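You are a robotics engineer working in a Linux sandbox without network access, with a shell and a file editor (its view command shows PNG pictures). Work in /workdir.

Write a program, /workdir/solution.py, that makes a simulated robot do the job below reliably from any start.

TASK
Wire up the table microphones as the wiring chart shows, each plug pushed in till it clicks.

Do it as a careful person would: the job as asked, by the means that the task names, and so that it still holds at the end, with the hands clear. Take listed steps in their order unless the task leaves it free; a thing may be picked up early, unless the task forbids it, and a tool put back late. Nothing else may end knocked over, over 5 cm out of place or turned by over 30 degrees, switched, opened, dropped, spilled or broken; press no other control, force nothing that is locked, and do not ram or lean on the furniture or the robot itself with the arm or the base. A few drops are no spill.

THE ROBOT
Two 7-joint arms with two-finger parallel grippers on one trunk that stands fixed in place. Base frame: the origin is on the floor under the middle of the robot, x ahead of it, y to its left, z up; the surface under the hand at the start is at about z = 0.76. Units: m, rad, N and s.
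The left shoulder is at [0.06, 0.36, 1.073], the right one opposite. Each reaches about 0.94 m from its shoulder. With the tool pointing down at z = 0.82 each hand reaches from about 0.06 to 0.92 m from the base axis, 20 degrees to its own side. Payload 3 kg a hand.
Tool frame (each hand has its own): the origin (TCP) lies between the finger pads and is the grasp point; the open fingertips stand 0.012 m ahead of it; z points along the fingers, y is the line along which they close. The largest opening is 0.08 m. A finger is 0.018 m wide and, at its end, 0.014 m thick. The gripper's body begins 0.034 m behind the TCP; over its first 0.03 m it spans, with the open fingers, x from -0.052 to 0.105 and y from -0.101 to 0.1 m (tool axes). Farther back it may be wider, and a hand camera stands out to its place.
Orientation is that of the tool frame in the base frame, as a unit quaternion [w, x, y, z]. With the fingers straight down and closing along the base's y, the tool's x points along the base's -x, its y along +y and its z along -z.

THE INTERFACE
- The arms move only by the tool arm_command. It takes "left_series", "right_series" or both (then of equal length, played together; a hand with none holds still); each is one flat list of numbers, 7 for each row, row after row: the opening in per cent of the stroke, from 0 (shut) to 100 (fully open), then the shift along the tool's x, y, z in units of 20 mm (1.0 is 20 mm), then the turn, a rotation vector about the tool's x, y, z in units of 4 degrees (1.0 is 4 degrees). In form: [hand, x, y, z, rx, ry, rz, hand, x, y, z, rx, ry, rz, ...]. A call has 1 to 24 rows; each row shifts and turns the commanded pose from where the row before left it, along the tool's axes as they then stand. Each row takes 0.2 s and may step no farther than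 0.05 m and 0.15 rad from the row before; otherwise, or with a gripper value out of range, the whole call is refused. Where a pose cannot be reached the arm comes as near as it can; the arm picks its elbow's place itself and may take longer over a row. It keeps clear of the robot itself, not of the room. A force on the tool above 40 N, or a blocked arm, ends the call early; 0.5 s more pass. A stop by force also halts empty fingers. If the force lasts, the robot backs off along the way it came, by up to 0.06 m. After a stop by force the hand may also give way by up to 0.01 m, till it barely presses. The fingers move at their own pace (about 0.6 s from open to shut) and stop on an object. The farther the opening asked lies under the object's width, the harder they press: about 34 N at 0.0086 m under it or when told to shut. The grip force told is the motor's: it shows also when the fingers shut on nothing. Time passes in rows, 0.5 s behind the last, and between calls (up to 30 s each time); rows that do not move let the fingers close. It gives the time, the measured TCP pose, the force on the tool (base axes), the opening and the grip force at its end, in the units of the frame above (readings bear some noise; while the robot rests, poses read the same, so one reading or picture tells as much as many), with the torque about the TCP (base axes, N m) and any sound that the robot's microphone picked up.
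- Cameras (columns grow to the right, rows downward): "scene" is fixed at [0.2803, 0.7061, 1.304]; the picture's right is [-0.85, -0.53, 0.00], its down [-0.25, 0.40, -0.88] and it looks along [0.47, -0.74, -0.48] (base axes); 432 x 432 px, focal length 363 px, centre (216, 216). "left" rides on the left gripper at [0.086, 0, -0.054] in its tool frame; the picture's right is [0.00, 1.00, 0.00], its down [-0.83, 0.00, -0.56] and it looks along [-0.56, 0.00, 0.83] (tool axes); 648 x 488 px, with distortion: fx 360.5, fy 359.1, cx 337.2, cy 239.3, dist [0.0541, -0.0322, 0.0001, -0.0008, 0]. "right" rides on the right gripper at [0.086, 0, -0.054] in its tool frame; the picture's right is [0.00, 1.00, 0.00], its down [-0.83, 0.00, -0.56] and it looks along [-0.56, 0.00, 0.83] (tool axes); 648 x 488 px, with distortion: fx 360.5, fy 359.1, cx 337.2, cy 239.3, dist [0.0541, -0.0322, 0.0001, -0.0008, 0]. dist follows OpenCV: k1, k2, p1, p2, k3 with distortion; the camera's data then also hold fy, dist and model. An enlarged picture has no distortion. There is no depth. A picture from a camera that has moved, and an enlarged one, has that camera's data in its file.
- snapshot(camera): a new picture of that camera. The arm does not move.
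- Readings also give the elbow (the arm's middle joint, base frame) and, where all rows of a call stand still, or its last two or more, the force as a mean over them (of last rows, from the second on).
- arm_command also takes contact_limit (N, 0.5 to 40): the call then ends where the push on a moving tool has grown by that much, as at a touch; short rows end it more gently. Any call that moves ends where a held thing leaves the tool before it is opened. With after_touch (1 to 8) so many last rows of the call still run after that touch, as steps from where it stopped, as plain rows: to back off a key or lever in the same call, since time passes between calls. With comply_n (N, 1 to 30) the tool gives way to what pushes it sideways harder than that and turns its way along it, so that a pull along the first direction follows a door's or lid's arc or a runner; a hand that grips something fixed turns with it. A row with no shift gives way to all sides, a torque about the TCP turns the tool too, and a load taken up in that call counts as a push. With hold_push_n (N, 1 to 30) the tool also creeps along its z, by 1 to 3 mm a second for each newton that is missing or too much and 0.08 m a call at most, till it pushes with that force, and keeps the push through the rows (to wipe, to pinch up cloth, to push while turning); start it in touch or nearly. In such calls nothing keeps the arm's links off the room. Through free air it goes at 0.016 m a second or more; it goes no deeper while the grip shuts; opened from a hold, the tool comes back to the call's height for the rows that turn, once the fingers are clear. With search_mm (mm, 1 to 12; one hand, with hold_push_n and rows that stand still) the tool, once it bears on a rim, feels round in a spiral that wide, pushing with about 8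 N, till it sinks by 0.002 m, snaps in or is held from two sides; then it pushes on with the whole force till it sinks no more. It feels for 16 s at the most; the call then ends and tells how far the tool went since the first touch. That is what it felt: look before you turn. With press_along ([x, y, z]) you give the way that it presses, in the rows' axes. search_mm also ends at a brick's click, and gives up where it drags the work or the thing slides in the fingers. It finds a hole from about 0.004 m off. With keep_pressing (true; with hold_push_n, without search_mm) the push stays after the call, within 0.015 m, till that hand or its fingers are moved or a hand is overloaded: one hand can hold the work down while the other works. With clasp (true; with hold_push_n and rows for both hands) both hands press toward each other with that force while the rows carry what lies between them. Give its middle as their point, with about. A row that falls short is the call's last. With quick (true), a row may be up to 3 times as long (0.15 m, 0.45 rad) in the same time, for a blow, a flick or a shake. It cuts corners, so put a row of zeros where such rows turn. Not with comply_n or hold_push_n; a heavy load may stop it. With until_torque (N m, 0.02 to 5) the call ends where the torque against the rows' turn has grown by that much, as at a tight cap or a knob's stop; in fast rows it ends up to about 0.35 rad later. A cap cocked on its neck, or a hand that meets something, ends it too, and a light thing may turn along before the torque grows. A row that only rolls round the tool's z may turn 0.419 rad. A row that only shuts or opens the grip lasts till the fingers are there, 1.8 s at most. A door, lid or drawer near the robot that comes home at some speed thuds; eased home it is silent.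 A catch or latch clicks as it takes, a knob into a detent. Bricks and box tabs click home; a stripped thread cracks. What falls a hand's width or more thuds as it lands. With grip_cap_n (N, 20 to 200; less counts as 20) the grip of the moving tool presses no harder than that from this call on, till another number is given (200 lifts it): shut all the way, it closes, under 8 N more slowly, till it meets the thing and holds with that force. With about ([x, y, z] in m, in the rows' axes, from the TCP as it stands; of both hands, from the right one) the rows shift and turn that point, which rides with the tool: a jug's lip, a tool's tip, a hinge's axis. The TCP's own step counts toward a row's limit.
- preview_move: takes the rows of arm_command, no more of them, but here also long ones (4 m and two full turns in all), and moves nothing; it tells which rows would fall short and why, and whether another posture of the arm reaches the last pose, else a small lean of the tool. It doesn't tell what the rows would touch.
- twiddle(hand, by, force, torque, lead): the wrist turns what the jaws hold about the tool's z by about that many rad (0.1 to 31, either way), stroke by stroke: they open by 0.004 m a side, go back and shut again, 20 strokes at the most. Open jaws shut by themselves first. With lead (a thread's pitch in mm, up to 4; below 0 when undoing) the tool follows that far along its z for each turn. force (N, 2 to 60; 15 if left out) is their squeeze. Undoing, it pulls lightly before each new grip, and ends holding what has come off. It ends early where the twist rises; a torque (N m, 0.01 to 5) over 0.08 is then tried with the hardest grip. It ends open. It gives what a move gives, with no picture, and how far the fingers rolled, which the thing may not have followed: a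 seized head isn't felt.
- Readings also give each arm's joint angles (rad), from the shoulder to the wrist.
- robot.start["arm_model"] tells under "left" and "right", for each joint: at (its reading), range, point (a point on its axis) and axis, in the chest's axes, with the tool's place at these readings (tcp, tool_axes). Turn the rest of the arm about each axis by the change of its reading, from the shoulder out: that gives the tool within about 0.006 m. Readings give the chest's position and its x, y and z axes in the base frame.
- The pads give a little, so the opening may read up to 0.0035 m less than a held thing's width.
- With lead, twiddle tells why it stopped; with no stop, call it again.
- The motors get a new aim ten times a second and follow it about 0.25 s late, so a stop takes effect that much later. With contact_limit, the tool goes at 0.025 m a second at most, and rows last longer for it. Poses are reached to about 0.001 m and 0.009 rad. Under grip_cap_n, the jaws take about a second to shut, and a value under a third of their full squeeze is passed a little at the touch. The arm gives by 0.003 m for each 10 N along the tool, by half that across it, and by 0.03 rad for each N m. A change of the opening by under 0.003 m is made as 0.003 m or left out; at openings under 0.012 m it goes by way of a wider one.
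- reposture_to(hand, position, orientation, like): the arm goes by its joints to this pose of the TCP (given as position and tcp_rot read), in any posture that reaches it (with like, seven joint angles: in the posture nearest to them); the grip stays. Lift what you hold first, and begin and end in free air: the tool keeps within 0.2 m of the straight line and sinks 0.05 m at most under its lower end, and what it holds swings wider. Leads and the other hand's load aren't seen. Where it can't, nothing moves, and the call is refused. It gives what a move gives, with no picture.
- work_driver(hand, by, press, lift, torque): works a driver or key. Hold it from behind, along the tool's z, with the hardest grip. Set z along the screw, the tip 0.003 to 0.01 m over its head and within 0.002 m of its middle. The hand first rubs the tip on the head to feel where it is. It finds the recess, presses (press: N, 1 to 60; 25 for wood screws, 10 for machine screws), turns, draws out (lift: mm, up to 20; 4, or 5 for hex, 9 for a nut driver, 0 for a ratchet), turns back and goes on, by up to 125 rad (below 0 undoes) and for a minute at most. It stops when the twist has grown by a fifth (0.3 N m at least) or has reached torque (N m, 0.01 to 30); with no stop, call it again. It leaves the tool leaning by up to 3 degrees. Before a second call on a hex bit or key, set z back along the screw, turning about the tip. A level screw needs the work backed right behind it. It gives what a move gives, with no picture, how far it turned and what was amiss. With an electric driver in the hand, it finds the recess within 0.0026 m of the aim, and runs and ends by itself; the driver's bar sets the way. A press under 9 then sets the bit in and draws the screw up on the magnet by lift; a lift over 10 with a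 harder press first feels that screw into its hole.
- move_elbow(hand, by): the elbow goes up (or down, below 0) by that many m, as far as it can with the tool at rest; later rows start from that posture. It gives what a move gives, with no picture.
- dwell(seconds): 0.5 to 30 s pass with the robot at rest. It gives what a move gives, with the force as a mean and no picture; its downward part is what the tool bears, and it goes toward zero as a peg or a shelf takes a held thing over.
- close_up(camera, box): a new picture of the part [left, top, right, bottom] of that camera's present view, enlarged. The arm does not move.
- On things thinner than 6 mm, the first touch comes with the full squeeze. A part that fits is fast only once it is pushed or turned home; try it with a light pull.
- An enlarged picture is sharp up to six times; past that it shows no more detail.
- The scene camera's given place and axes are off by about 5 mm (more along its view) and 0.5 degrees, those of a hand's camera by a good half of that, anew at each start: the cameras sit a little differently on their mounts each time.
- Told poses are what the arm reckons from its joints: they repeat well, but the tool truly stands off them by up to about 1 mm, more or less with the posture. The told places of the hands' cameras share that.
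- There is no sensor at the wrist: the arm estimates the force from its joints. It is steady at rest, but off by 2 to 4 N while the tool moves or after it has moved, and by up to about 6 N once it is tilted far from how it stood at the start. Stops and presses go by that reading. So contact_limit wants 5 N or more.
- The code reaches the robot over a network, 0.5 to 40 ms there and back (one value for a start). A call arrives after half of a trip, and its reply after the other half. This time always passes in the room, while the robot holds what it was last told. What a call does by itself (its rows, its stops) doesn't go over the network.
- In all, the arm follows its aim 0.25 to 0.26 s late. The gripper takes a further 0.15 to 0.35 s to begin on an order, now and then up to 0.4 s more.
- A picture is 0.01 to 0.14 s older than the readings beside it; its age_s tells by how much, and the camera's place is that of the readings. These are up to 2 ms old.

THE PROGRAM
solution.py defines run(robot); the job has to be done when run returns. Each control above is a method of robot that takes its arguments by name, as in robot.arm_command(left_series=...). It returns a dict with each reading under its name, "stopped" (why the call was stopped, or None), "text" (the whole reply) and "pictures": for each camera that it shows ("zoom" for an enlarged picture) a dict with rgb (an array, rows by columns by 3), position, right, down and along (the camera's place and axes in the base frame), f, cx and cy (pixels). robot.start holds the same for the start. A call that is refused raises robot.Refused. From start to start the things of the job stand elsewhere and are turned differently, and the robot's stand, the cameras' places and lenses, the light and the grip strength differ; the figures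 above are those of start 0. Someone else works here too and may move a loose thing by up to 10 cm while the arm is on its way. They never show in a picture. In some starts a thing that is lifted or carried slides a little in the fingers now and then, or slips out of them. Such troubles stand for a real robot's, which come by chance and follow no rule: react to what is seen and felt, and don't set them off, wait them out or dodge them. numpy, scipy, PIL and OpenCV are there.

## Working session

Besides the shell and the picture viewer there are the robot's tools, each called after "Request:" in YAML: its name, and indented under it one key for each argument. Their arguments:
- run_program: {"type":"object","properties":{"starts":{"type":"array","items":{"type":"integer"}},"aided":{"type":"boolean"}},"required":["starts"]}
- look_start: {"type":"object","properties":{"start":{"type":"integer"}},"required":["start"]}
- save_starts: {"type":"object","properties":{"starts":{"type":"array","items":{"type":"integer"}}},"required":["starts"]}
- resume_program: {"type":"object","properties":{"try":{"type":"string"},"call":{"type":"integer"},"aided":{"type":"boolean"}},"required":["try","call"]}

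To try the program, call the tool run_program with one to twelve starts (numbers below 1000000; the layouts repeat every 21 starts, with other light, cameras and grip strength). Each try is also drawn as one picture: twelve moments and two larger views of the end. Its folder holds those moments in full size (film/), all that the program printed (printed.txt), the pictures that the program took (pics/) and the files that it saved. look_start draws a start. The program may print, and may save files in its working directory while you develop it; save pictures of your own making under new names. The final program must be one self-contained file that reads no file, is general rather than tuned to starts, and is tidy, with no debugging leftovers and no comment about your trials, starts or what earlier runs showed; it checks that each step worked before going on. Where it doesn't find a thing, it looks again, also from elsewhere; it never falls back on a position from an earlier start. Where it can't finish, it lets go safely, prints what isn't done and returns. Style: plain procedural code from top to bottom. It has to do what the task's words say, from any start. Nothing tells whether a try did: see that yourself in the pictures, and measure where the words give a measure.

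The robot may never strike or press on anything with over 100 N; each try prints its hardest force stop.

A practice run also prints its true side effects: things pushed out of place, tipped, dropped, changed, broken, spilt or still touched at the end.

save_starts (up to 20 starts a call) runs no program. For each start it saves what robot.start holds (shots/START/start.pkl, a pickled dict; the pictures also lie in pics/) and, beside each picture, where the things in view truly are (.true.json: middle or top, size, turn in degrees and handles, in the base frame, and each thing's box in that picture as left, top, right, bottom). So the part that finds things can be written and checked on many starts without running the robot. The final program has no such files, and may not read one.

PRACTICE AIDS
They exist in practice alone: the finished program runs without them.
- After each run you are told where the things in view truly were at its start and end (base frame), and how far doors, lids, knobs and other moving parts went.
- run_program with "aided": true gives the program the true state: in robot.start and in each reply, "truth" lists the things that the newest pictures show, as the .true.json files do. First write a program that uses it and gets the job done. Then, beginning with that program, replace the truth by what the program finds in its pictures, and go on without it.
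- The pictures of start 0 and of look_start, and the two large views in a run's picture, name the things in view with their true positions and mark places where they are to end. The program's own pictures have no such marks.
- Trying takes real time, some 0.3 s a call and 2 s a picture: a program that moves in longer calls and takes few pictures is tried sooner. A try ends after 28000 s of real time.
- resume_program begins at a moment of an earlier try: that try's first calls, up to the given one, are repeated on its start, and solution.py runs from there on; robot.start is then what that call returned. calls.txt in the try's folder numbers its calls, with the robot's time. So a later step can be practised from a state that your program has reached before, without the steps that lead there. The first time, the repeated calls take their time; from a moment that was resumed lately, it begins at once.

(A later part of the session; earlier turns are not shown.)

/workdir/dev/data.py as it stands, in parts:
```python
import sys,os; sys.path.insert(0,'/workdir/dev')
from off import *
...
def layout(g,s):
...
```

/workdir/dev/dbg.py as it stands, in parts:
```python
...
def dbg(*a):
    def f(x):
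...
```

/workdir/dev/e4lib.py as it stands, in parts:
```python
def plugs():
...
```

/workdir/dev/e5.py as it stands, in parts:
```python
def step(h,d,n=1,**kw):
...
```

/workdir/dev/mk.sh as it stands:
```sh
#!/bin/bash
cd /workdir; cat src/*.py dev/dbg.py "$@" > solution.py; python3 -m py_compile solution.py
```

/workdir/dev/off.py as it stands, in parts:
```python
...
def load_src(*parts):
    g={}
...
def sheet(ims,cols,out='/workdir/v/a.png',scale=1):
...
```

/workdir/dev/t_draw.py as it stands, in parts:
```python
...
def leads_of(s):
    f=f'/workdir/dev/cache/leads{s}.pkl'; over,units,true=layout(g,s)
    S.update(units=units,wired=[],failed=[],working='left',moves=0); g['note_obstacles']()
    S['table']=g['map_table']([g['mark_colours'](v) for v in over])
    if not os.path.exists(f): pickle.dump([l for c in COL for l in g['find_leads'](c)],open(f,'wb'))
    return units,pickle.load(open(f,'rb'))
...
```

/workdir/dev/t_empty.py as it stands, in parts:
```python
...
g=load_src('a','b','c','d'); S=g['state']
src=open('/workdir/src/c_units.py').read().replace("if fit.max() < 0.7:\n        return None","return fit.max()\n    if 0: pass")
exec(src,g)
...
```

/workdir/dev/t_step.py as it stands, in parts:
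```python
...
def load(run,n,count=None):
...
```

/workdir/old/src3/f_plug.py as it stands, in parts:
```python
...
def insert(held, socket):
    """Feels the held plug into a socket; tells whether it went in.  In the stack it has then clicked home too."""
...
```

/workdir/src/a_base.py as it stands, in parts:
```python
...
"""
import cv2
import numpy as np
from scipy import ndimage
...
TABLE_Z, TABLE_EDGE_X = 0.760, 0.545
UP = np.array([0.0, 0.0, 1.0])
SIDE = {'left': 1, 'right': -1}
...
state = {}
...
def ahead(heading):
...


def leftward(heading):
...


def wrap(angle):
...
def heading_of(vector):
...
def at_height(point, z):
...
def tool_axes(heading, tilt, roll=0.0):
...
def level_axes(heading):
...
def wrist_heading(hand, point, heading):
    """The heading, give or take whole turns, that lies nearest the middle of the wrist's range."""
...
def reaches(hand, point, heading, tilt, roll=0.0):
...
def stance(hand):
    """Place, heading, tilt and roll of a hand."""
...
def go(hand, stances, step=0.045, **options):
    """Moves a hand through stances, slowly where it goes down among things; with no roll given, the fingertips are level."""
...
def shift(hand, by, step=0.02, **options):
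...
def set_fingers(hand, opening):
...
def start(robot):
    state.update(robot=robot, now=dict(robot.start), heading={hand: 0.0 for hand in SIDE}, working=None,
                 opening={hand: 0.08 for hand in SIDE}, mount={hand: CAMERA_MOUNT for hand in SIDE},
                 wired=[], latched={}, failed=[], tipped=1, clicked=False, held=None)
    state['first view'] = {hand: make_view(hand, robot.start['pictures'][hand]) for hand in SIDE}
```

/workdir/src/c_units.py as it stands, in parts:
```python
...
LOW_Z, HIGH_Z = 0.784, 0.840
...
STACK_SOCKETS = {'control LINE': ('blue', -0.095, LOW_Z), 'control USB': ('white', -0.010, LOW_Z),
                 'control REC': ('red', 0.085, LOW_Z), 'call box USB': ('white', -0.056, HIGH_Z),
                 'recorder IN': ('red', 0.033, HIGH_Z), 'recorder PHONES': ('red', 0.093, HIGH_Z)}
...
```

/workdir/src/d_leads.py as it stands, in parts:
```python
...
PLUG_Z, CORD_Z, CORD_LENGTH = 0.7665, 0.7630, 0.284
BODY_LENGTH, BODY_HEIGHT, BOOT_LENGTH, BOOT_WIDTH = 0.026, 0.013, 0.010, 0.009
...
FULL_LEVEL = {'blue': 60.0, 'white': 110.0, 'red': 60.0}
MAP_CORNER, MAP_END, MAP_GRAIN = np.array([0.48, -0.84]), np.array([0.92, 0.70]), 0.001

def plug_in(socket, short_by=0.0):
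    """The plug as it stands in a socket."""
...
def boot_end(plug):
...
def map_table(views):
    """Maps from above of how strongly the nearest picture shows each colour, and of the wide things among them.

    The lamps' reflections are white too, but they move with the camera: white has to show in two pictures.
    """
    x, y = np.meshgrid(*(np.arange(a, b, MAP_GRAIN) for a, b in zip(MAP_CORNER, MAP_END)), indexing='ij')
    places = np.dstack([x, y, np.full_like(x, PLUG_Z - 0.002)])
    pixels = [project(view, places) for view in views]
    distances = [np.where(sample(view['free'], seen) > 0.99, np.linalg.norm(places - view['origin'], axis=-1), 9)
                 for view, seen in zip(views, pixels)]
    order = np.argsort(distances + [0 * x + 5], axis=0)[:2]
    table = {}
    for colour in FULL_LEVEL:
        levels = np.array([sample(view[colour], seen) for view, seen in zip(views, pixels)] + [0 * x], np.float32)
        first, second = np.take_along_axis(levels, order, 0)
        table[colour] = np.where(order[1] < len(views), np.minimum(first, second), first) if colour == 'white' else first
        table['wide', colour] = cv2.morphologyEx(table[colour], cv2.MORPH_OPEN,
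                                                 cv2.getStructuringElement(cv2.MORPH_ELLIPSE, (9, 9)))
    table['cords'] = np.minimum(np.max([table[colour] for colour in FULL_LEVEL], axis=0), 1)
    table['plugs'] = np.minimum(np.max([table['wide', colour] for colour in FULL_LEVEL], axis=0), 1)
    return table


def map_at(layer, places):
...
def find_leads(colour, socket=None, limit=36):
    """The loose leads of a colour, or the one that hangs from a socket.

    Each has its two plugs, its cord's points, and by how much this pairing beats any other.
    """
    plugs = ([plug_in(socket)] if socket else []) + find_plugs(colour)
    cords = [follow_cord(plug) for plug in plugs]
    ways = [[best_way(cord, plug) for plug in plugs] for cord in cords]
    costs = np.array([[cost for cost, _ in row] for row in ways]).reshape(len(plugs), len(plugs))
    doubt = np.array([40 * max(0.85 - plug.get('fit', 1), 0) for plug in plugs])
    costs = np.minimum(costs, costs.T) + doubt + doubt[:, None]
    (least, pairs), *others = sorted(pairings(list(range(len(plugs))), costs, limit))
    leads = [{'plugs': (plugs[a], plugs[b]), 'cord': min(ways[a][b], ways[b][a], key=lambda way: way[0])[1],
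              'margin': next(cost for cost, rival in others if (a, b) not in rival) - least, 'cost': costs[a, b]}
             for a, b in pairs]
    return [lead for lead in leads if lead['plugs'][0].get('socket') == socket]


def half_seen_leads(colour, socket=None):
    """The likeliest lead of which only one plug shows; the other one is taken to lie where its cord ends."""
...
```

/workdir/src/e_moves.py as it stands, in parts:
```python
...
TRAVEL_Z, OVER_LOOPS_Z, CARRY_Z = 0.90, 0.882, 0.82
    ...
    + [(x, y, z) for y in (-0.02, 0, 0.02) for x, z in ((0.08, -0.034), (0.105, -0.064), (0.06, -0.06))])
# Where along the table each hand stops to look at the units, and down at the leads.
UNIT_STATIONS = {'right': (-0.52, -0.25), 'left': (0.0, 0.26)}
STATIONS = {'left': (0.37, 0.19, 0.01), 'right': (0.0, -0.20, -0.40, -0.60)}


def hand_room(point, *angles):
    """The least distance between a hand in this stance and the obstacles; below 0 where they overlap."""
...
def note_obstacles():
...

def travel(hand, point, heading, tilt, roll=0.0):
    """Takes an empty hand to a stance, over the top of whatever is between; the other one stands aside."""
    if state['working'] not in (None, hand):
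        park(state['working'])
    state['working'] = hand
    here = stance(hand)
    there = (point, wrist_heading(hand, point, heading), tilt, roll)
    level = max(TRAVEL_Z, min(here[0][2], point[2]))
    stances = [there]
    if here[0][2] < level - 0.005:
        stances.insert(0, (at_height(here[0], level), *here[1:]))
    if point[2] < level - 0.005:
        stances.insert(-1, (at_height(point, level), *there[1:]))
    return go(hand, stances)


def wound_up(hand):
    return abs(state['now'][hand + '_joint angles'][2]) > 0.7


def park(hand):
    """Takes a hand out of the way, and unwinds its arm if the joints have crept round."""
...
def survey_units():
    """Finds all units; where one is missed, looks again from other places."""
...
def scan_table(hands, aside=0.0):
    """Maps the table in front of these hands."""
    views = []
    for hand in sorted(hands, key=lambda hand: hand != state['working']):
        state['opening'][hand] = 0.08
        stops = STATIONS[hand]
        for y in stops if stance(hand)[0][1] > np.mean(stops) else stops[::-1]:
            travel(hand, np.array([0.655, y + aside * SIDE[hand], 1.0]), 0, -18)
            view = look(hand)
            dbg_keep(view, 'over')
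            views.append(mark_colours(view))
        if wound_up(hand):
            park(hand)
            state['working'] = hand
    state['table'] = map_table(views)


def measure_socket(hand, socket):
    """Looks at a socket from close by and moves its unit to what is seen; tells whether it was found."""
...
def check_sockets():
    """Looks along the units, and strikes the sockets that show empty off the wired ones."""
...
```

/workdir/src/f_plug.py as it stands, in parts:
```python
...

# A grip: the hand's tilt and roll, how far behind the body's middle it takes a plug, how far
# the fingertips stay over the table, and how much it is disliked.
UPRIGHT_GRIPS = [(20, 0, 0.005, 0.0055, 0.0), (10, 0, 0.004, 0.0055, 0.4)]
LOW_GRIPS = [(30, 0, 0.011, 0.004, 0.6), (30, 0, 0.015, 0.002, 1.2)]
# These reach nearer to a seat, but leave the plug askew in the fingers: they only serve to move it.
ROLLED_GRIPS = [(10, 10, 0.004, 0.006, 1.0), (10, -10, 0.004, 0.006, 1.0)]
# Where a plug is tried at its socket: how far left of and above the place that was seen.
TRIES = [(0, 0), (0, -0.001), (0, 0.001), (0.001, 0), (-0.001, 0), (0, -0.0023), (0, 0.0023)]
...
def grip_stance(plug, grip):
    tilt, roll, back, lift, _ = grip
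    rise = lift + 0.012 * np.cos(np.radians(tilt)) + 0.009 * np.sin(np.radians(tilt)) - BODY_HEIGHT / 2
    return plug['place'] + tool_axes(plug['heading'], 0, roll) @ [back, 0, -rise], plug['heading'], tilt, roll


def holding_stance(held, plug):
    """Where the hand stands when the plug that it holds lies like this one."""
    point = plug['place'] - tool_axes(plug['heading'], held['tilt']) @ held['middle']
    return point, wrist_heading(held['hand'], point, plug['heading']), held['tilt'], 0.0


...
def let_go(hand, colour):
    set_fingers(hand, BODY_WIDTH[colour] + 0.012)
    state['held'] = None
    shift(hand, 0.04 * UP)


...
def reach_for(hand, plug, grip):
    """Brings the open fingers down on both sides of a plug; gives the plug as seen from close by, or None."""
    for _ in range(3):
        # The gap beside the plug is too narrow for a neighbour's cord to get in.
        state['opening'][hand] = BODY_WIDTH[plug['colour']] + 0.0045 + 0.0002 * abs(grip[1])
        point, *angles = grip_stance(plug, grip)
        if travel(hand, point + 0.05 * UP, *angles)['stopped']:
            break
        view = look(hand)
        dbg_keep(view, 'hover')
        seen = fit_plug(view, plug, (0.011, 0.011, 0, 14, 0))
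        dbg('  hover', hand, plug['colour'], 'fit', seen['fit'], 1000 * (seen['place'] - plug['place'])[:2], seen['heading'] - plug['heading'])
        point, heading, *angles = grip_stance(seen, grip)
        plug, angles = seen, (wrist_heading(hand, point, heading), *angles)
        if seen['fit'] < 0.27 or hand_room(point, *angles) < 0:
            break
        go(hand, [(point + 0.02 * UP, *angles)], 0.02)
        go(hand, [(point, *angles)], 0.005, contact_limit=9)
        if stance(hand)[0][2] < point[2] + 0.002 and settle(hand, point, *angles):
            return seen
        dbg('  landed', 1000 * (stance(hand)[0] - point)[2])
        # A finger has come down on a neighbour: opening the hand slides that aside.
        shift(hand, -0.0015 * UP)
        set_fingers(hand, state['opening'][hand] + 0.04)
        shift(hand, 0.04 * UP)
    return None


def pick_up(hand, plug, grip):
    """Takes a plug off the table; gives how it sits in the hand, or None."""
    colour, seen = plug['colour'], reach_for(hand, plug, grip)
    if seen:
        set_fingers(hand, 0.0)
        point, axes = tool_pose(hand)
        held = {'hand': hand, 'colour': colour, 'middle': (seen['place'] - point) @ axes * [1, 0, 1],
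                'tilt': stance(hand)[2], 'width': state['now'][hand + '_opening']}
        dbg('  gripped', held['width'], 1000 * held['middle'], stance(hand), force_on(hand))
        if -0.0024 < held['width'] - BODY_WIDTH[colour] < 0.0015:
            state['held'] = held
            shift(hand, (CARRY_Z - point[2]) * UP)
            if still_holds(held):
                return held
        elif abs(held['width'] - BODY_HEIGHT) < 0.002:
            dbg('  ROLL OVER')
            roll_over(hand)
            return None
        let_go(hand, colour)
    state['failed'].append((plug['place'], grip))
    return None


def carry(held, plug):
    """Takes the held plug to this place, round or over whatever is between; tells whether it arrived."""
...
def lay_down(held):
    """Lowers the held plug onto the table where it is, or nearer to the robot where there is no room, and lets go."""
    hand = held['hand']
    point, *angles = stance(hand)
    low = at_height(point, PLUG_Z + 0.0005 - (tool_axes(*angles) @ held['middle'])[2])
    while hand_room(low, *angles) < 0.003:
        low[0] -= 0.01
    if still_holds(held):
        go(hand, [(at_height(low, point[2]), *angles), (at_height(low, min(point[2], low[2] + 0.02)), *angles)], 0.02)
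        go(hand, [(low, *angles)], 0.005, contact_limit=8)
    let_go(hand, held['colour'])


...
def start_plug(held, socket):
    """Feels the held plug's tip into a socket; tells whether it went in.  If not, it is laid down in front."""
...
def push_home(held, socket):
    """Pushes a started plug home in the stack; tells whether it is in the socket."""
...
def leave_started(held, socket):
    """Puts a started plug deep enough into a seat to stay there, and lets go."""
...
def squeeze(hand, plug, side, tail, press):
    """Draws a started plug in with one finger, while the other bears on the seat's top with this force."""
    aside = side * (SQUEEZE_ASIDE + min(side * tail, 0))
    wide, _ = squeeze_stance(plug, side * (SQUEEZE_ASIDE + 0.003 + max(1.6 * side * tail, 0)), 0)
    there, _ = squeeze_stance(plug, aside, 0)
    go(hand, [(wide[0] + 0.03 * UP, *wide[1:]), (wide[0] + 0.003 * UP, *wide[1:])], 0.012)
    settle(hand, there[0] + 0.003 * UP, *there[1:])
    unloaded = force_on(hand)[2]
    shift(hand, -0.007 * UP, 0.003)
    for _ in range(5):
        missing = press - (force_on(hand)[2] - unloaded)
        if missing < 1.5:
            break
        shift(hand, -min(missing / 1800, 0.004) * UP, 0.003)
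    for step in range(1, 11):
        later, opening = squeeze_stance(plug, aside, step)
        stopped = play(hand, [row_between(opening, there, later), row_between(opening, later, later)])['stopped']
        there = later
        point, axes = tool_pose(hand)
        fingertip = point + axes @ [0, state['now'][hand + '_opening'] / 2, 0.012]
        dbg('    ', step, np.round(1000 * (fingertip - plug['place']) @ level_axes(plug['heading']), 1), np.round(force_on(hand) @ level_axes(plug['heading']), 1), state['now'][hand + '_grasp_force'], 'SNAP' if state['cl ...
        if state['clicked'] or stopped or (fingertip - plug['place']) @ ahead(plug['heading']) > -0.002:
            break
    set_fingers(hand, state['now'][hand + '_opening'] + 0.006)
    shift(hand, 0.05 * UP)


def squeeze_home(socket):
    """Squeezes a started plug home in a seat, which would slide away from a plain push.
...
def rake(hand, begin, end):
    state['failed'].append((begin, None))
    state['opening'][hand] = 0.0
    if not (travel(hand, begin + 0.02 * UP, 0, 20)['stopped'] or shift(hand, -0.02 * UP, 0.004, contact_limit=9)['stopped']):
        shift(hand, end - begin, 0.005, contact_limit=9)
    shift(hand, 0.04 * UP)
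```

```bash
cd /workdir && mkdir -p old/src6 && cp src/*.py old/src6/ && python3 - <<'E'
import re
def sub(f, a, b, n=1):
    s=open(f).read(); assert s.count(a)>=1, (f,a); 
    if n==1: assert s.count(a)==1, (f,a,s.count(a))
    open(f,'w').write(s.replace(a,b))
A,C,D,E_,F='src/a_base.py','src/c_units.py','src/d_leads.py','src/e_moves.py','src/f_plug.py'
sub(A,'import cv2\n','from collections import namedtuple\n\nimport cv2\n')
sub(A,"tipped=1, clicked=False, held=None)","tipped=1, snags=0, clicked=False, held=None)")
sub(D,"np.array([0.48, -0.84]), np.array([0.92, 0.70]), 0.001","np.array([0.48, -1.0]), np.array([0.92, 0.80]), 0.001")
sub(D,"    table = {}\n","    table = {'unseen': np.float32(order[0] == len(views))}\n")
sub(D,'''    """The loose leads of a colour, or the one that hangs from a socket.
''','''    """The leads of a colour from left to right, one that hangs from this socket first.
''')
sub(D,"    return [lead for lead in leads if lead['plugs'][0].get('socket') == socket]",
      "    return sorted(leads, key=lambda lead: ('socket' not in lead['plugs'][0], -lead['cord'][:, 1].mean()))")
sub(E_,'''# Where along the table each hand stops to look at the units, and down at the leads.
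UNIT_STATIONS = {'right': (-0.52, -0.25), 'left': (0.0, 0.26)}
STATIONS = {'left': (0.37, 0.19, 0.01), 'right': (0.0, -0.20, -0.40, -0.60)}
''','''# Where along the table each hand stops to look at the units.
UNIT_STATIONS = {'right': (-0.52, -0.25), 'left': (0.0, 0.26)}
# How far to each side of the row's middle a plug may be laid.
TABLE_SPAN = {'left': 0.73, 'right': -0.68}
''')
sub(E_,'''def travel(hand, point''','''def table_end(hand):
    return np.mean([unit['first place'][1] for unit in state['units'].values()]) + TABLE_SPAN[hand]


def withdraw(hand, **options):
    """Lifts a hand straight up, its fingers as they are, till it is over all cords."""
    return shift(hand, max(TRAVEL_Z - stance(hand)[0][2], 0.01) * UP, 0.025, **options)


def travel(hand, point''')
sub(E_,'''        stances.insert(-1, (at_height(point, level), *there[1:]))
    return go(hand, stances)
''','''        stances.insert(-1, (at_height(point, level), *there[1:]))
    if not go(hand, stances)['stopped']:
        return True
    state['snags'] += 1
    set_fingers(hand, 0.012)
    withdraw(hand, contact_limit=12)
    return False
''')
sub(E_,'''"""Takes an empty hand to a stance, over the top of whatever is between; the other one stands aside."""''',
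'''"""Takes an empty hand to a stance, over the top of whatever is between; tells whether it met nothing."""''')
sub(E_,'''        stops = STATIONS[hand]
''','''        last = table_end(hand) - 0.17 * SIDE[hand]
        stops = sorted(np.linspace(0, last, 1 + int(np.ceil(abs(last) / 0.205))), reverse=True)
''')
sub(F,'''# A grip: the hand's tilt and roll, how far behind the body's middle it takes a plug, how far
# the fingertips stay over the table, and how much it is disliked.
UPRIGHT_GRIPS = [(20, 0, 0.005, 0.0055, 0.0), (10, 0, 0.004, 0.0055, 0.4)]
LOW_GRIPS = [(30, 0, 0.011, 0.004, 0.6), (30, 0, 0.015, 0.002, 1.2)]
# These reach nearer to a seat, but leave the plug askew in the fingers: they only serve to move it.
ROLLED_GRIPS = [(10, 10, 0.004, 0.006, 1.0), (10, -10, 0.004, 0.006, 1.0)]
''','''# A grip: the hand's tilt, its roll and its turn against the plug, how far behind the body's middle it
# takes the plug, how far the fingertips stay over the table, and how much it is disliked.
Grip = namedtuple('Grip', 'tilt roll turn back lift dislike')
UPRIGHT_GRIPS = [Grip(20, 0, 0, 0.005, 0.0055, 0.0), Grip(10, 0, 0, 0.004, 0.0055, 0.4)]
LOW_GRIPS = [Grip(30, 0, 0, 0.011, 0.004, 0.6), Grip(30, 0, 0, 0.015, 0.002, 1.2)]
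# A rolled hand reaches nearer to a seat, and a turned one spares the wrist; they only serve to move a plug.
MOVING_GRIPS = UPRIGHT_GRIPS + [Grip(10, 0, 180, 0.002, 0.0055, 0.8)] + [
    Grip(10, roll, turn, 0.003, 0.006, 1.0 + turn / 400) for roll in (10, -10) for turn in (0, 180)]
''')
sub(F,'''    tilt, roll, back, lift, _ = grip
    rise = lift + 0.012 * np.cos(np.radians(tilt)) + 0.009 * np.sin(np.radians(tilt)) - BODY_HEIGHT / 2
    return plug['place'] + tool_axes(plug['heading'], 0, roll) @ [back, 0, -rise], plug['heading'], tilt, roll
''','''    heading, tilt = plug['heading'] + grip.turn, np.radians(grip.tilt)
    rise = grip.lift + 0.012 * np.cos(tilt) + 0.009 * np.sin(tilt) - BODY_HEIGHT / 2
    return plug['place'] + tool_axes(heading, 0, grip.roll) @ [grip.back, 0, -rise], heading, grip.tilt, grip.roll
''')
sub(F,'''    point = plug['place'] - tool_axes(plug['heading'], held['tilt']) @ held['middle']
    return point, wrist_heading(held['hand'], point, plug['heading']), held['tilt'], 0.0
''','''    heading = plug['heading'] + held['turn']
    point = plug['place'] - tool_axes(heading, held['tilt']) @ held['middle']
    return point, wrist_heading(held['hand'], point, heading), held['tilt'], 0.0
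''')
sub(F,'''    state['held'] = None
    shift(hand, 0.04 * UP)
''','''    state['held'] = None
    withdraw(hand)
''')
sub(F,"0.0002 * abs(grip[1])","0.0002 * abs(grip.roll)")
sub(F,"        if travel(hand, point + 0.05 * UP, *angles)['stopped']:","        if not travel(hand, point + 0.05 * UP, *angles):")
sub(F,'''        set_fingers(hand, state['opening'][hand] + 0.04)
        shift(hand, 0.04 * UP)
''','''        set_fingers(hand, state['opening'][hand] + 0.04)
        withdraw(hand)
''')
sub(F,"'tilt': stance(hand)[2], 'width'","'tilt': stance(hand)[2], 'turn': grip.turn, 'width'")
sub(F,"PLUG_Z + 0.0005 -","PLUG_Z + 0.0012 -")
sub(F,'''    set_fingers(hand, state['now'][hand + '_opening'] + 0.006)
    shift(hand, 0.05 * UP)
''','''    set_fingers(hand, state['now'][hand + '_opening'] + 0.006)
    withdraw(hand)
''')
sub(F,'''    if not (travel(hand, begin + 0.02 * UP, 0, 20)['stopped'] or shift(hand, -0.02 * UP, 0.004, contact_limit=9)['stopped']):
        shift(hand, end - begin, 0.005, contact_limit=9)
    shift(hand, 0.04 * UP)''','''    if travel(hand, begin + 0.02 * UP, 0, 20) and not shift(hand, -0.02 * UP, 0.004, contact_limit=9)['stopped']:
        shift(hand, end - begin, 0.005, contact_limit=9)
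    withdraw(hand)''')
E
cat > src/g_plan.py <<'E'


# ---------------------------------------------------------------- choosing the next step

CHART = [('control LINE', 'seat 1 IN'), ('seat 1 OUT', 'seat 2 IN'), ('seat 2 OUT', 'seat 3 IN'),
         ('seat 3 OUT', 'seat 4 IN'), ('control USB', 'call box USB'), ('control REC', 'recorder IN')]
FOR_MOVING = {(hand, grip): 0.0 for hand in SIDE for grip in MOVING_GRIPS}


def crowding(plug, grip):
    """How much lies where the fingers and the camera come down for this grip."""
    axes = level_axes(plug['heading'] + grip.turn)

    def most(layer, along, across):
        patch = np.stack(np.meshgrid(along, np.append(across, -across), 0.0), -1)
        return map_at(layer, plug['place'] + patch @ axes.T).max()

    fingers = np.linspace(-0.006, 0.012, 6) - grip.back, np.linspace(0.014, 0.026, 6)
    camera = np.linspace(-0.125, -0.075, 9) - grip.back, np.linspace(0.003, 0.024, 4)
    return (2.5 * most('plugs', *fingers) + (0.7 if grip.lift > 0.005 else 2) * most('cords', *fingers)
            + (2 * most('plugs', *camera) if grip.tilt > 25 else 0))


def loop_corners(pair):
    """The two sockets of a pair, and the tip of the loop in which their cord hangs."""
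    one, two = map(plug_in, pair)
    tip = (one['place'] + two['place']) / 2 - 0.14 * ahead((one['heading'] + two['heading']) / 2)
    return np.array([one['place'], two['place'], tip])


def under_loop(place):
    """Whether a place lies where the cord between two wired sockets hangs."""
    loops = [loop_corners(pair) for pair in CHART if all(socket in state['wired'] for socket in pair)]
    return any(loop[:, 1].min() - 0.032 < place[1] < loop[:, 1].max() + 0.032 and place[0] > loop[2, 0] - 0.015 for loop in loops)


def overlap(plugs, pair, side):
    """How much farther to this side a lead has to lie for a pair's cord to hang clear of it."""
    return max((side * loop_corners(pair)[:, 1]).max() + 0.055 - min(side * plug['place'][1] for plug in plugs), 0)


def socket_costs(socket):
    """The hands and grips that can put a plug into a socket, each with a cost for being cramped there."""
    plug = plug_in(socket, 0.0 if socket in STACK_SOCKETS else 0.006)
    costs = {}
    for grip in UPRIGHT_GRIPS + LOW_GRIPS:
        there = grip_stance(plug, grip)
        for hand in SIDE:
            if hand_room(*there) > -0.004 and reaches(hand, *there):
                costs[hand, grip] = max(0.006 - hand_room(*there), 0) / (0.008 if socket in STACK_SOCKETS else 0.003)
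    return costs


def cheapest_grip(plug, allowed):
    """Cost, hand and grip of the best way to take a plug, out of the allowed hands and grips."""
    options, doubt = [(np.inf, None, None)], 7 * under_loop(plug['place']) + 5 * ('guessed' in plug)
    failed = [grip for place, grip in state['failed'] if grip and np.linalg.norm(place - plug['place']) < 0.012]
    for grip in dict.fromkeys(grip for _, grip in allowed):
        there = grip_stance(plug, grip)
        hands = [hand for hand in SIDE if (hand, grip) in allowed and reaches(hand, *there)]
        room = hand_room(*there) if hands else 0
        if room > 0.002:
            cost = (grip.dislike + crowding(plug.get('raked from', plug), grip) + max(0.006 - room, 0) / 0.004
                    + 3.5 * (len(failed) + failed.count(grip)) + doubt)
            options += [(cost + allowed[hand, grip] + 0.3 * (hand != state['working']), hand, grip) for hand in hands]
    return min(options, key=lambda option: option[0])


def trailed(plug, begin, end):
    """Where a lead's loose plug comes to lie when the other end of its cord is taken from one place to another."""
    place, heading = plug['place'], plug['heading']
    for share in np.linspace(0.2, 1, 5):
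        away = at_height(place - begin - share * (end - begin), 0)
        pulled = np.linalg.norm(away) - (CORD_LENGTH + 0.015)
        if pulled > 0:
            place = place - pulled * away / np.linalg.norm(away)
            heading += wrap(heading_of(away) - heading) * min(pulled / 0.05, 1)
    return {**plug, 'place': place, 'heading': heading}


def cheapest_plugging(plug, other, pair):
    """The best way to put one of a lead's plugs into an open socket of a pair: cost, socket, hand and grip."""
    steps = [(np.inf, None)]
    for socket, partner in (pair, pair[::-1]):
        home = plug_in(socket)
        if 'socket' in plug or socket in state['wired'] or (home['place'][2] > LOW_Z and partner not in state['wired']):
            continue
        cost, hand, grip = cheapest_grip(plug, state['allowed'][socket])
        if 'socket' not in other and cost < np.inf:
            bend = home['place'] - 0.06 * ahead(home['heading'])
            span = np.linalg.norm((other['place'] - bend)[:2])
            rest = trailed(other, boot_end(plug), bend + 0.04 * (bend - other['place']) / span)
            crossed = (rest['place'][1] - home['place'][1]) * (plug_in(partner)['place'][1] - home['place'][1]) < 0
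            doubled = (other['place'] - plug['place']) @ (other['place'] - home['place']) < 0
            cost += (25 * max(0.24 - span, 0) + 4 * max(span - 0.28, 0) + 2 * crossed + 8 * doubled
                     + min(cheapest_grip(rest, state['allowed'][partner])[0], 2.5 + cheapest_grip(rest, FOR_MOVING)[0], 8))
        steps.append((cost, socket, hand, grip))
    return min(steps, key=lambda step: step[0])


def places_for(plug, other, hand, grip):
    """Where a hand can lay a plug that it holds: a cost for each place, and both plugs as they would lie."""
    places, patch = [], np.stack(np.meshgrid(*[np.linspace(-1, 1, 13)] * 2, 0), -1) * [0.03, 0.018, 0]
    for x in np.arange(0.615, 0.73, 0.022):
        for y in np.unique(np.clip(plug['place'][1] + np.arange(-0.42, 0.43, 0.035), table_end('right'), table_end('left'))):
            place = np.array([x, y, PLUG_Z])
            if 'socket' in other:
                rest, away = other, place - (other['place'] - 0.07 * ahead(other['heading']))
                fits = 0.13 < np.linalg.norm(away[:2]) < 0.235
            else:
                rest = trailed(other, boot_end(plug), boot_end({'place': place, 'heading': heading_of(place - other['place'])}))
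                away = place - rest['place']
                fits = np.linalg.norm(away) > 0.26 and away @ (plug['place'] - other['place']) > 0
            moved, way = {**plug, 'place': place, 'heading': heading_of(away)}, np.linalg.norm(place - plug['place'])
            there = grip_stance(moved, grip._replace(roll=0))
            if fits and way > 0.03 and reaches(hand, *there) and hand_room(*there) > 0.006:
                under = place + patch @ level_axes(moved['heading']).T
                places.append((3 * way + 2 * map_at('cords', under[4:-4]).max() + 15 * map_at('plugs', under).max()
                               + 10 * map_at('unseen', under).mean() + 10 * under_loop(place), moved, rest))
    return places


def best_stroke(lead, plug, other, pair=None):
    """How to draw a cord aside with shut fingers, so that this plug of it comes to lie better: cost, hand, begin and end."""
    cord = np.column_stack([lead['cord'], np.full(len(lead['cord']), TABLE_Z + 0.0161)])
    strokes, stuck = [(np.inf, None)], cheapest_grip(plug, FOR_MOVING)[0] > 5
    for before, spot, after in zip(cord[::2], cord[2::2], cord[4::2]):
        far = np.linalg.norm((spot - plug['place'])[:2])
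        for across in (leftward(heading_of(after - before)), leftward(heading_of(before - after))) if far < 0.17 else ():
            begin = spot - (0.014 + 0.006 * abs(across[1])) * across
            for length in (0.05, 0.07, 0.09, 0.11, 0.13):
                end = begin + length * across
                hands = [hand for hand in SIDE if reaches(hand, begin, 0, 20) and reaches(hand, end, 0, 20)]
                if (not hands or end[0] < min(TABLE_EDGE_X + 0.06, begin[0]) or min(hand_room(begin, 0, 20), hand_room(end, 0, 20)) < 0.003
                        or 'socket' in other and np.linalg.norm(end - other['place']) > CORD_LENGTH - 0.02):
                    break
                moved = {**plug, 'place': plug['place'] + (length - 0.016) * np.clip(1.05 - 5 * far, 0, 0.8) * across, 'raked from': plug}
                then = cheapest_plugging(moved, other, pair)[0] if pair else np.inf
                if stuck:
                    nearer = abs(plug['place'][0] - 0.65) - abs(moved['place'][0] - 0.65)
                    then = min(then, 6 + cheapest_grip(moved, FOR_MOVING)[0], 15 - 40 * nearer)
                way = np.linspace(begin, end, 16)
                cost = (then + 20 * length + 10 * abs(far - 0.06) + 3 * map_at('plugs', way).max() + 1.5 * map_at('cords', way[:1])[0]
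                        + 0.7 * map_at('cords', way[8:]).max() + 25 * (under_loop(begin) or under_loop(end))
                        + 2 * sum(np.linalg.norm(place - begin) < 0.02 for place, grip in state['failed'] if not grip))
                strokes.append((cost, min(hands, key=lambda hand: hand != state['working']), begin, end))
    return min(strokes, key=lambda stroke: stroke[0])


def clearing_steps(lead, own, pair):
    """The ways to draw a lead that belongs to a later pair, its own, out from where this pair's cord will hang."""
    side = np.sign(loop_corners(own)[:, 1].mean() - loop_corners(pair)[:, 1].mean())
    other, plug = sorted(lead['plugs'], key=lambda plug: side * plug['place'][1])
    missing = overlap(lead['plugs'], pair, side)
    if missing < 0.015:
        return []
    steps, (cost, hand, grip) = [], cheapest_grip(plug, FOR_MOVING)
    for under, *plugs in places_for(plug, other, hand, grip) if hand else ():
        if overlap(plugs, pair, side) < max(missing - 0.03, 0.005):
            later = max([overlap(plugs, earlier, side) for earlier in CHART[:CHART.index(own)]], default=0)
            then = min(cheapest_plugging(*plugs, own)[0], cheapest_plugging(*plugs[::-1], own)[0], 12)
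            steps.append((cost + under + 100 * overlap(plugs, pair, side) + 12 * later + then / 2, move_plug, plug, hand, grip, plugs[0]))
    if cost > 5:
        cost, *stroke = best_stroke(lead, plug, other)
        steps.append((cost + 3, rake, *stroke))
    return [step for step in steps if step[0] < 25]


def wiring_steps(lead, pair):
    """The ways to plug in one of a lead's plugs and, where none is easy, to move or rake one to a better place first."""
    steps, ends, extra = [], (lead['plugs'], lead['plugs'][::-1]), 3 + state['moves']
    for plug, other in ends:
        cost, *how = cheapest_plugging(plug, other, pair)
        steps.append((cost + 6 * ('socket' in other and lead['margin'] < 3), plug_up, plug, *how))
    for plug, other in ends:
        if 'socket' not in plug and extra + 1 < min(step[0] for step in steps):
            cost, hand, grip = cheapest_grip(plug, FOR_MOVING)
            for under, *plugs in places_for(plug, other, hand, grip) if hand else ():
                if extra + cost + under < min(step[0] for step in steps):
                    then = min(cheapest_plugging(*plugs, pair)[0], cheapest_plugging(*plugs[::-1], pair)[0])
                    steps.append((extra + cost + under + then, move_plug, plug, hand, grip, plugs[0]))
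            cost, *stroke = best_stroke(lead, plug, other, pair)
            steps.append((extra + cost, rake, *stroke))
    return [step for step in steps if step[0] < 35 + state['moves']]


# ---------------------------------------------------------------- the job

def note_wired(socket):
    state['wired'].append(socket)
    state['latched'][socket] = state['clicked']
    note_obstacles()


def plug_up(plug, socket, hand, grip):
    """Takes a plug from the table to a socket and pushes it home."""
    state['clicked'] = False
    if not measure_socket(hand, socket):
        dbg('  socket not seen')
        if socket not in STACK_SOCKETS and squeeze_home(socket):
            note_wired(socket)
        return
    held = pick_up(hand, plug, grip)
    if held and start_plug(held, socket):
        if socket in STACK_SOCKETS:
            stays = push_home(held, socket)
        else:
            leave_started(held, socket)
            stays = state['clicked'] or squeeze_home(socket)
        if stays:
            note_wired(socket)


def move_plug(plug, hand, grip, moved):
    held = pick_up(hand, plug, grip)
    if held:
        carry(held, {**moved, 'place': moved['place'] + 0.02 * UP})
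        lay_down(held)


def take_cheapest(steps):
    cost, step, *details = min(steps, key=lambda step: step[0])
    dbg(' step', step.__name__, 'cost', cost, [(d['place'][:2], d['heading']) if isinstance(d, dict) else d for d in details[:5]], 'of', sorted((round(float(s[0]), 1), s[1].__name__[0]) for s in steps)[:6])
    step(*details)
    return step


def hand_for(pair):
    return 'left' if pair[0] in STACK_SOCKETS else 'right'


def wired_of(pair):
    return [socket for socket in pair if socket in state['wired']]


def sort_leads(pair, misses):
    """Finds a pair's lead, or None, and the leads of the other open pairs on its side, each with its pair.

    Tells also whether all of them were found.
    """
    colour, limit = plug_in(pair[0])['colour'], 36 + 18 * misses
    others = [other for other in CHART[::-1] if other != pair and hand_for(other) == hand_for(pair) and not wired_of(other)]
    leads = {colour: find_leads(colour, *wired_of(pair), limit=limit)}
    if leads[colour] and (not wired_of(pair) or 'socket' in leads[colour][0]['plugs'][0]):
        own = leads[colour].pop(0)
    else:
        own = next(iter(half_seen_leads(colour, *wired_of(pair))), None) if misses > 1 else None
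    spares = []
    for other in others:
        kind = plug_in(other[0])['colour']
        if kind not in leads:
            leads[kind] = find_leads(kind, limit=limit)
        if leads[kind]:
            spares.append((leads[kind].pop(), other))
    dbg('SCAN', pair, wired_of(pair), len(spares), len(others), [(round(float(l['cost'])), round(float(l['margin']))) for l in [own] + [s[0] for s in spares] if own])
    return own, spares, len(spares) == len(others)


def wire(pair):
    """Joins two sockets with a lead, looking at the table anew before every step."""
    state['moves'], misses, clearings = 0, 0, 0
    for _ in range(18):
        if len(wired_of(pair)) == 2 or misses > 2 or state['snags'] > 2:
            break
        scan_table(SIDE if misses else [hand_for(pair)], 0.07 * (misses > 1))
        state['allowed'] = {socket: socket_costs(socket) for sockets in CHART for socket in sockets}
        own, spares, complete = sort_leads(pair, misses)
        steps = []
        for lead, other in spares if clearings < 7 else ():
            steps = steps or clearing_steps(lead, other, pair)
        if steps:
            dbg('  CLEAR')
            clearings += 1
            take_cheapest(steps)
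            continue
        steps = wiring_steps(own, pair) if own and (complete or misses or wired_of(pair)) else []
        misses = 0 if steps else misses + 1
        if steps and take_cheapest(steps) is not plug_up:
            state['moves'] += 1


def bars_a_socket(pair):
    """Whether this pair's upper plug would bar the way to a lower socket of the stack that comes before it."""
    return pair[1] in STACK_SOCKETS and any(lower in STACK_SOCKETS and lower not in state['wired'] for lower, _ in CHART[:CHART.index(pair)])


def run(robot):
    start(robot)
    sockets = [socket for pair in CHART for socket in pair]
    try:
        for last in (False, False, True) if survey_units() else ():
            for pair in CHART:
                if last or not bars_a_socket(pair):
                    wire(pair)
            check_sockets()
            if len(state['wired']) == len(sockets) or state['snags'] > 2:
                break
    except robot.Refused as refusal:
        print('A move was refused:', refusal)
        if state['held']:
            lay_down(state['held'])
    for hand in SIDE:
        park(hand)
    missing = [socket for socket in sockets if not (socket in state['wired'] and state['latched'][socket])]
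    dbg('END', missing)
    print('Not plugged in till it clicked: ' + ', '.join(missing) if missing else 'All leads are plugged in.')
E
dev/mk.sh && cat dev/off.py
```

```text
import sys,glob,pickle,time
def load_src(*parts):
    g={}
    for f in sorted(glob.glob('/workdir/src/*.py')):
        if not parts or f.split('/')[-1][0] in parts: exec(compile(open(f).read(),f,'exec'),g)
    return g
def L(run,name): return pickle.load(open(f'/workdir/runs/{run}/{name}.pkl','rb'))
def sheet(ims,cols,out='/workdir/v/a.png',scale=1):
    import numpy as np,cv2
    ims=[cv2.cvtColor(i,cv2.COLOR_GRAY2RGB) if i.ndim==2 else i for i in ims]
    h=max(i.shape[0] for i in ims); w=max(i.shape[1] for i in ims)
    M=np.zeros((h*((len(ims)+cols-1)//cols),w*cols,3),np.uint8)
    for k,i in enumerate(ims): M[k//cols*h:k//cols*h+i.shape[0],k%cols*w:k%cols*w+i.shape[1]]=i
    if scale!=1: M=cv2.resize(M,None,fx=scale,fy=scale,interpolation=cv2.INTER_AREA if scale<1 else cv2.INTER_CUBIC)
    cv2.imwrite(out,M[:,:,::-1])
def views_of(g,run,names):
    out=[]
    for n in names:
        p=L(run,n); hand='left' if 'left' in n else 'right'
        g['state'].setdefault('mount',{h:g['CAMERA_MOUNT'] for h in ('left','right')})
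        g['state']['now']=p['now']; v=g['make_view'](hand,p); v['name']=n; v['truth']=p['now'].get('truth'); v['told']=p['position']; out.append(v)
    return out
```

```bash
cd /workdir && sed -i "s/    return \[step for step in steps if step\[0\] < 35 + state\['moves'\]\]/    return [step for step in steps if step[0] < np.inf]/" src/g_plan.py && cat > dev/t_sim.py <<'E'
# t_sim.py layouts : the whole plan on a rough model of the leads (chains), no robot
import sys; sys.path.insert(0,'/workdir/dev')
from data import *
g=load_src(); S=g['state']; g['dbg']=lambda *a:None
COL={'blue':(60,120,255),'white':(255,255,255),'red':(255,60,60)}
N=34; SEG=0.322/(N-1)
def chain(l):
    a,b=l['plugs']; c=l['cord']
    if np.linalg.norm(c[0]-a['place'][:2])>np.linalg.norm(c[-1]-a['place'][:2]): c=c[::-1]
    P=np.vstack([a['place'][:2],c,b['place'][:2]]); d=np.r_[0,np.cumsum(np.linalg.norm(np.diff(P,axis=0),axis=1))]
    s=np.linspace(0,d[-1],N); return {'colour':a['colour'],'P':np.c_[np.interp(s,d,P[:,0]),np.interp(s,d,P[:,1])],'sock':[None,None]}
def pull(ch,i,to):
    P=ch['P']; a=P[i].copy()
    for s in np.linspace(0,1,60):
        P[i]=a+s*(to-a)
        for rng,d in ((range(i+1,N),-1),(range(i-1,-1,-1),1)):
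            for k in rng:
                if (k==0 and ch['sock'][0]) or (k==N-1 and ch['sock'][1]): break
                v=P[k]-P[k+d]; P[k]=P[k+d]+v*min(1,SEG/np.linalg.norm(v))
def lead(ch):
    P=ch['P']; pl=[]
    for e,(i,j) in enumerate(((0,4),(-1,-5))):
        pl.append(g['plug_in'](ch['sock'][e]) if ch['sock'][e] else {'colour':ch['colour'],'place':np.r_[P[i],g['PLUG_Z']],'heading':g['heading_of'](P[i]-P[j])}); pl[-1]['id']=(ch,e)
    if ch['sock'][1]: pl=pl[::-1]
    s=np.linspace(2.4,N-3.4,57); return {'plugs':tuple(pl),'cord':np.c_[np.interp(s,range(N),P[:,0]),np.interp(s,range(N),P[:,1])],'margin':10,'cost':10}
def scan(hands,aside=0):
    sh=tuple(np.round((g['MAP_END']-g['MAP_CORNER'])/0.001).astype(int)); T={k:np.zeros(sh,np.float32) for k in ('cords','plugs','unseen')}
    q=lambda p:tuple(int(v) for v in ((p[:2]-g['MAP_CORNER'])/0.001)[::-1])
    for ch in W:
        l=lead(ch); cv2.polylines(T['cords'],[np.array([q(p) for p in l['cord']])],False,1,4)
        for p in l['plugs']:
            for k in ('cords','plugs'): cv2.line(T[k],q(p['place']-.006*g['ahead'](p['heading'])),q(p['place']+.006*g['ahead'](p['heading'])),1,15)
    y=g['MAP_CORNER'][1]+0.001*np.arange(sh[1]); S['seen']=(-0.22 if 'right' not in hands else -9, 0.22 if 'left' not in hands else 9)
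    T['unseen'][:,(y<S['seen'][0])|(y>S['seen'][1])]=1; S['table']=T; S['working']=list(hands)[0]
def find(colour,socket=None,limit=0):
    L=[lead(ch) for ch in W if ch['colour']==colour and [s for s in ch['sock'] if s] in ([],[socket])]
    L=[l for l in L if all(S['seen'][0]<p['place'][1]<S['seen'][1] for p in l['plugs'])]
    return sorted(L,key=lambda l:('socket' not in l['plugs'][0],-l['cord'][:,1].mean()))
def move_plug(plug,hand,grip,moved):
    ch,e=plug['id']; pull(ch,e*(N-1),moved['place'][:2]); out.append(f"m{ch['colour'][0]}{hand[0].upper()}{'t' if grip.turn else ''}{'r' if grip.roll else ''}{cost[0]:.0f}")
def rake(hand,a,b):
    S['failed'].append((a,None)); u=(b-a)[:2]/np.linalg.norm(b-a); spot=a[:2]+0.016*u
    ch=min(W,key=lambda ch:np.linalg.norm(ch['P']-spot,axis=1).min()); i=np.linalg.norm(ch['P']-spot,axis=1).argmin()
    w=np.clip(1.05-5*SEG*np.abs(np.arange(N)-i),0,1)
    for e in (0,1):
        if ch['sock'][e]: w[e*(N-1)]=0
    ch['P']+=0.8*w[:,None]*(b[:2]-spot); out.append(f"k{ch['colour'][0]}{cost[0]:.0f}")
def plug_up(plug,socket,hand,grip):
    ch,e=plug['id']; h=g['plug_in'](socket); u=g['ahead'](h['heading'])[:2]; i=e*(N-1); d=1-2*e
    pull(ch,i,h['place'][:2]-0.05*u); pull(ch,i+5*d,h['place'][:2]-0.06*u)
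    for k in range(5): ch['P'][i+k*d]=h['place'][:2]-SEG*k*u
    ch['sock'][e]=socket; S['wired'].append(socket); g['note_obstacles'](); out.append(f"[{hand[0].upper()}{cost[0]:.0f}]")
    if all(ch['sock']):
        a,b,t=g['loop_corners'](ch['sock'])[:,:2]; s=np.linspace(0,1,N)[:,None]; ch['P']=a+(b-a)*(1-np.cos(np.pi*s))/2+(t-(a+b)/2)*np.sin(np.pi*s)
cost=[0]; tc=g['take_cheapest']
def take(steps): cost[0]=min(s[0] for s in steps); return tc(steps)
g.update(scan_table=scan,find_leads=find,half_seen_leads=lambda *a:[],move_plug=move_plug,rake=rake,plug_up=plug_up,take_cheapest=take)
def draw(label):
    mid=np.mean([u['place'][1] for u in S['units'].values()]); px=lambda p:(int((mid+.82-p[1])/0.003),int((0.88-p[0])/0.003))
    im=np.zeros((120,535,3),np.uint8); cv2.rectangle(im,px([1,mid+.8]),px([.548,mid-.76]),(40,40,40),-1)
    for u in S['units'].values():
        a=[u['place']+k*u['size'][1]/2*g['leftward'](u['heading'])+d*u['size'][0]*g['ahead'](u['heading']) for k,d in ((-1,0),(1,0),(1,1),(-1,1))]
        cv2.fillConvexPoly(im,np.array([px(p) for p in a]),(110,110,110))
    for ch in W:
        cv2.polylines(im,[np.array([px(p) for p in ch['P']])],False,COL[ch['colour']],1,cv2.LINE_AA)
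        for p in lead(ch)['plugs']: cv2.line(im,px(p['place']-.011*g['ahead'](p['heading'])),px(p['place']+.015*g['ahead'](p['heading'])),COL[ch['colour']],3)
    cv2.putText(im,label,(4,16),0,0.5,(0,255,0),1); return im
ims=[]
for s in map(int,sys.argv[1].split(',')):
    units=layout(g,s)[1]; W=[chain(l) for l in pickle.load(open(f'/workdir/dev/cache/leads{s}.pkl','rb'))]
    if len(W)<6: continue
    for u in units.values(): u['first place']=u['place']
    S.update(units=units,wired=[],failed=[],working='left',snags=0); g['note_obstacles'](); out=[]; t0=time.time()
    for k,pair in enumerate(g['CHART']):
        g['wire'](pair); out.append('|')
        if k in (0,1,4): ims.append(draw(f'{s}'))
    print(s,len(S['wired']),' '.join(out),round(time.time()-t0),flush=True)
sheet(ims,3,out=sys.argv[2] if len(sys.argv)>2 else '/workdir/v/a.png')
E
(python3 dev/t_sim.py 1,2,3,4,5,6,7,8,9,10 v/b.png > /tmp/o1 2>&1 &) ; python3 dev/t_sim.py 11,12,13,14,15,16,17,18,19; sleep 5; cat /tmp/o1
```

```text
11 12 mrL3 mwLr4 mbLr6 [L2] kb5 [L1] | mbR0 [R2] [R0] | mbRt2 [R0] [R0] | [R2] [R0] | mrL2 [L4] [L0] | [L3] [L0] | 4
12 12 mrL2 mwL6 kb11 mbLr7 kb7 [L1] [L0] | mbRr1 mbRr5 [R4] kb8 [R0] | mbRt1 [R1] [R0] | [R2] [R0] | [L4] [L1] | [L3] [L0] | 8
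13 12 mrL4 mwL4 kb11 kb13 [L7] [L3] | kb11 mbR2 [R1] [R0] | [R1] [R0] | [R0] [R0] | mrL2 [L4] [L0] | [L6] [L0] | 4
14 12 mwL6 mbLr8 mbLr7 [L4] mbLt9 [L3] | [R1] [R0] | mbR1 mbR4 [R0] kb5 [R0] | mbRt5 [R1] [R0] | kw9 [L4] [L0] | mrR13 mrL7 [L2] [L0] | 9
15 12 mrL4 mwLt5 mbL5 [L1] [L0] | mbRt1 [R1] [R0] | mbR1 [R0] [R1] | [R1] [R0] | mrL5 [L4] [L0] | [L4] [L0] | 5
16 12 mrLr6 mwLr8 mbLr9 mbL7 mbLr9 [L7] mbLt9 [L1] | kb10 [R4] kb6 mbRr7 [R0] | mbRr2 [R1] [R0] | mbR4 mbRr6 [R0] [R0] | kw10 [L4] [L1] | kr7 [L3] [L0] | 11
17 12 mrL4 mwL3 kb11 kb9 [L3] mbLt8 [L1] | [R1] [R0] | mbRtr3 [R1] [R0] | mbR5 [R1] [R0] | mrL2 [L5] [L0] | [L4] [L0] | 5
18 12 mrL2 mwLt3 [L9] kb6 [L3] | mbR1 mbRtr9 mbRr6 [R1] [R2] | [R0] [R0] | mbR5 [R1] [R0] | [L3] [L0] | [L3] [L0] | 6
19 12 mrL2 mwLt3 kb11 mbL6 [L6] [L0] | mbR1 [R1] [R0] | mbR1 mbRtr6 [R2] [R0] | mbR4 [R1] [R0] | [L3] [L0] | [L4] [L0] | 8
1 12 mrL2 mwLtr9 kb11 [L8] kb5 [L0] | mbR0 mbRr5 mbR7 mbRr7 [R7] kb7 [R0] | mbR1 [R0] [R0] | [R1] [R0] | kw7 mwL6 [R1] [L0] | [L3] [L0] | 9
2 12 mrL3 mwLt5 kb12 mbLr9 [R7] kb7 [L1] | mbR0 mbR4 [R1] [R1] | mbR1 mbRtr8 [R2] [R0] | mbR5 [R1] [R0] | mrL2 [L4] [L1] | [L4] [L0] | 9
3 12 mrL3 mwLtr9 [L4] [L2] | mbR3 [R2] [R0] | mbR1 [R1] [R0] | [R0] [R0] | kw9 [L6] [L0] | [L3] [L0] | 5
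4 12 mrLr3 mwLt7 kb13 [L9] kb8 [L6] | mbRr2 [R1] [R0] | mbRt1 [R1] [R0] | [R2] [R0] | kw21 [L17] kw7 kw20 kw17 kw9 [L1] | [L4] [L0] | 6
5 12 mrL3 mwLt7 kb12 kb10 [L5] [L6] | [R1] [R0] | mbR1 mbRr6 mbRr6 [R4] kb6 [R0] | [R0] [R0] | mrL2 kw8 [L6] [L0] | [L3] [L0] | 8
6 12 mrL4 kw10 mwL5 mbRtr8 kb8 [L3] [L2] | kb5 [R1] [R1] | mbR1 mbRr9 [R5] kb5 [R1] | [R0] [R0] | [L4] [L1] | [L3] [L0] | 7
7 12 mrL2 mwL3 kb10 [L10] [L1] | mbRr5 [R0] [R0] | mbR1 [R1] [R0] | [R1] [R0] | [L4] [L0] | [L4] [L0] | 5
8 12 mrL4 mwLt6 kb11 [L8] kb7 [L4] | [R1] [R0] | mbRtr2 mbRr6 [R7] kb8 [R0] | mbR4 [R1] [R0] | mrL4 [L5] [L1] | [L7] [L1] | 7
9 12 mwLt3 [L6] [L1] | kb10 mbR5 [R3] [R0] | mbRr3 [R1] [R0] | [R1] [R0] | [L4] [L0] | mrR13 mrL8 [L3] [L0] | 6
```

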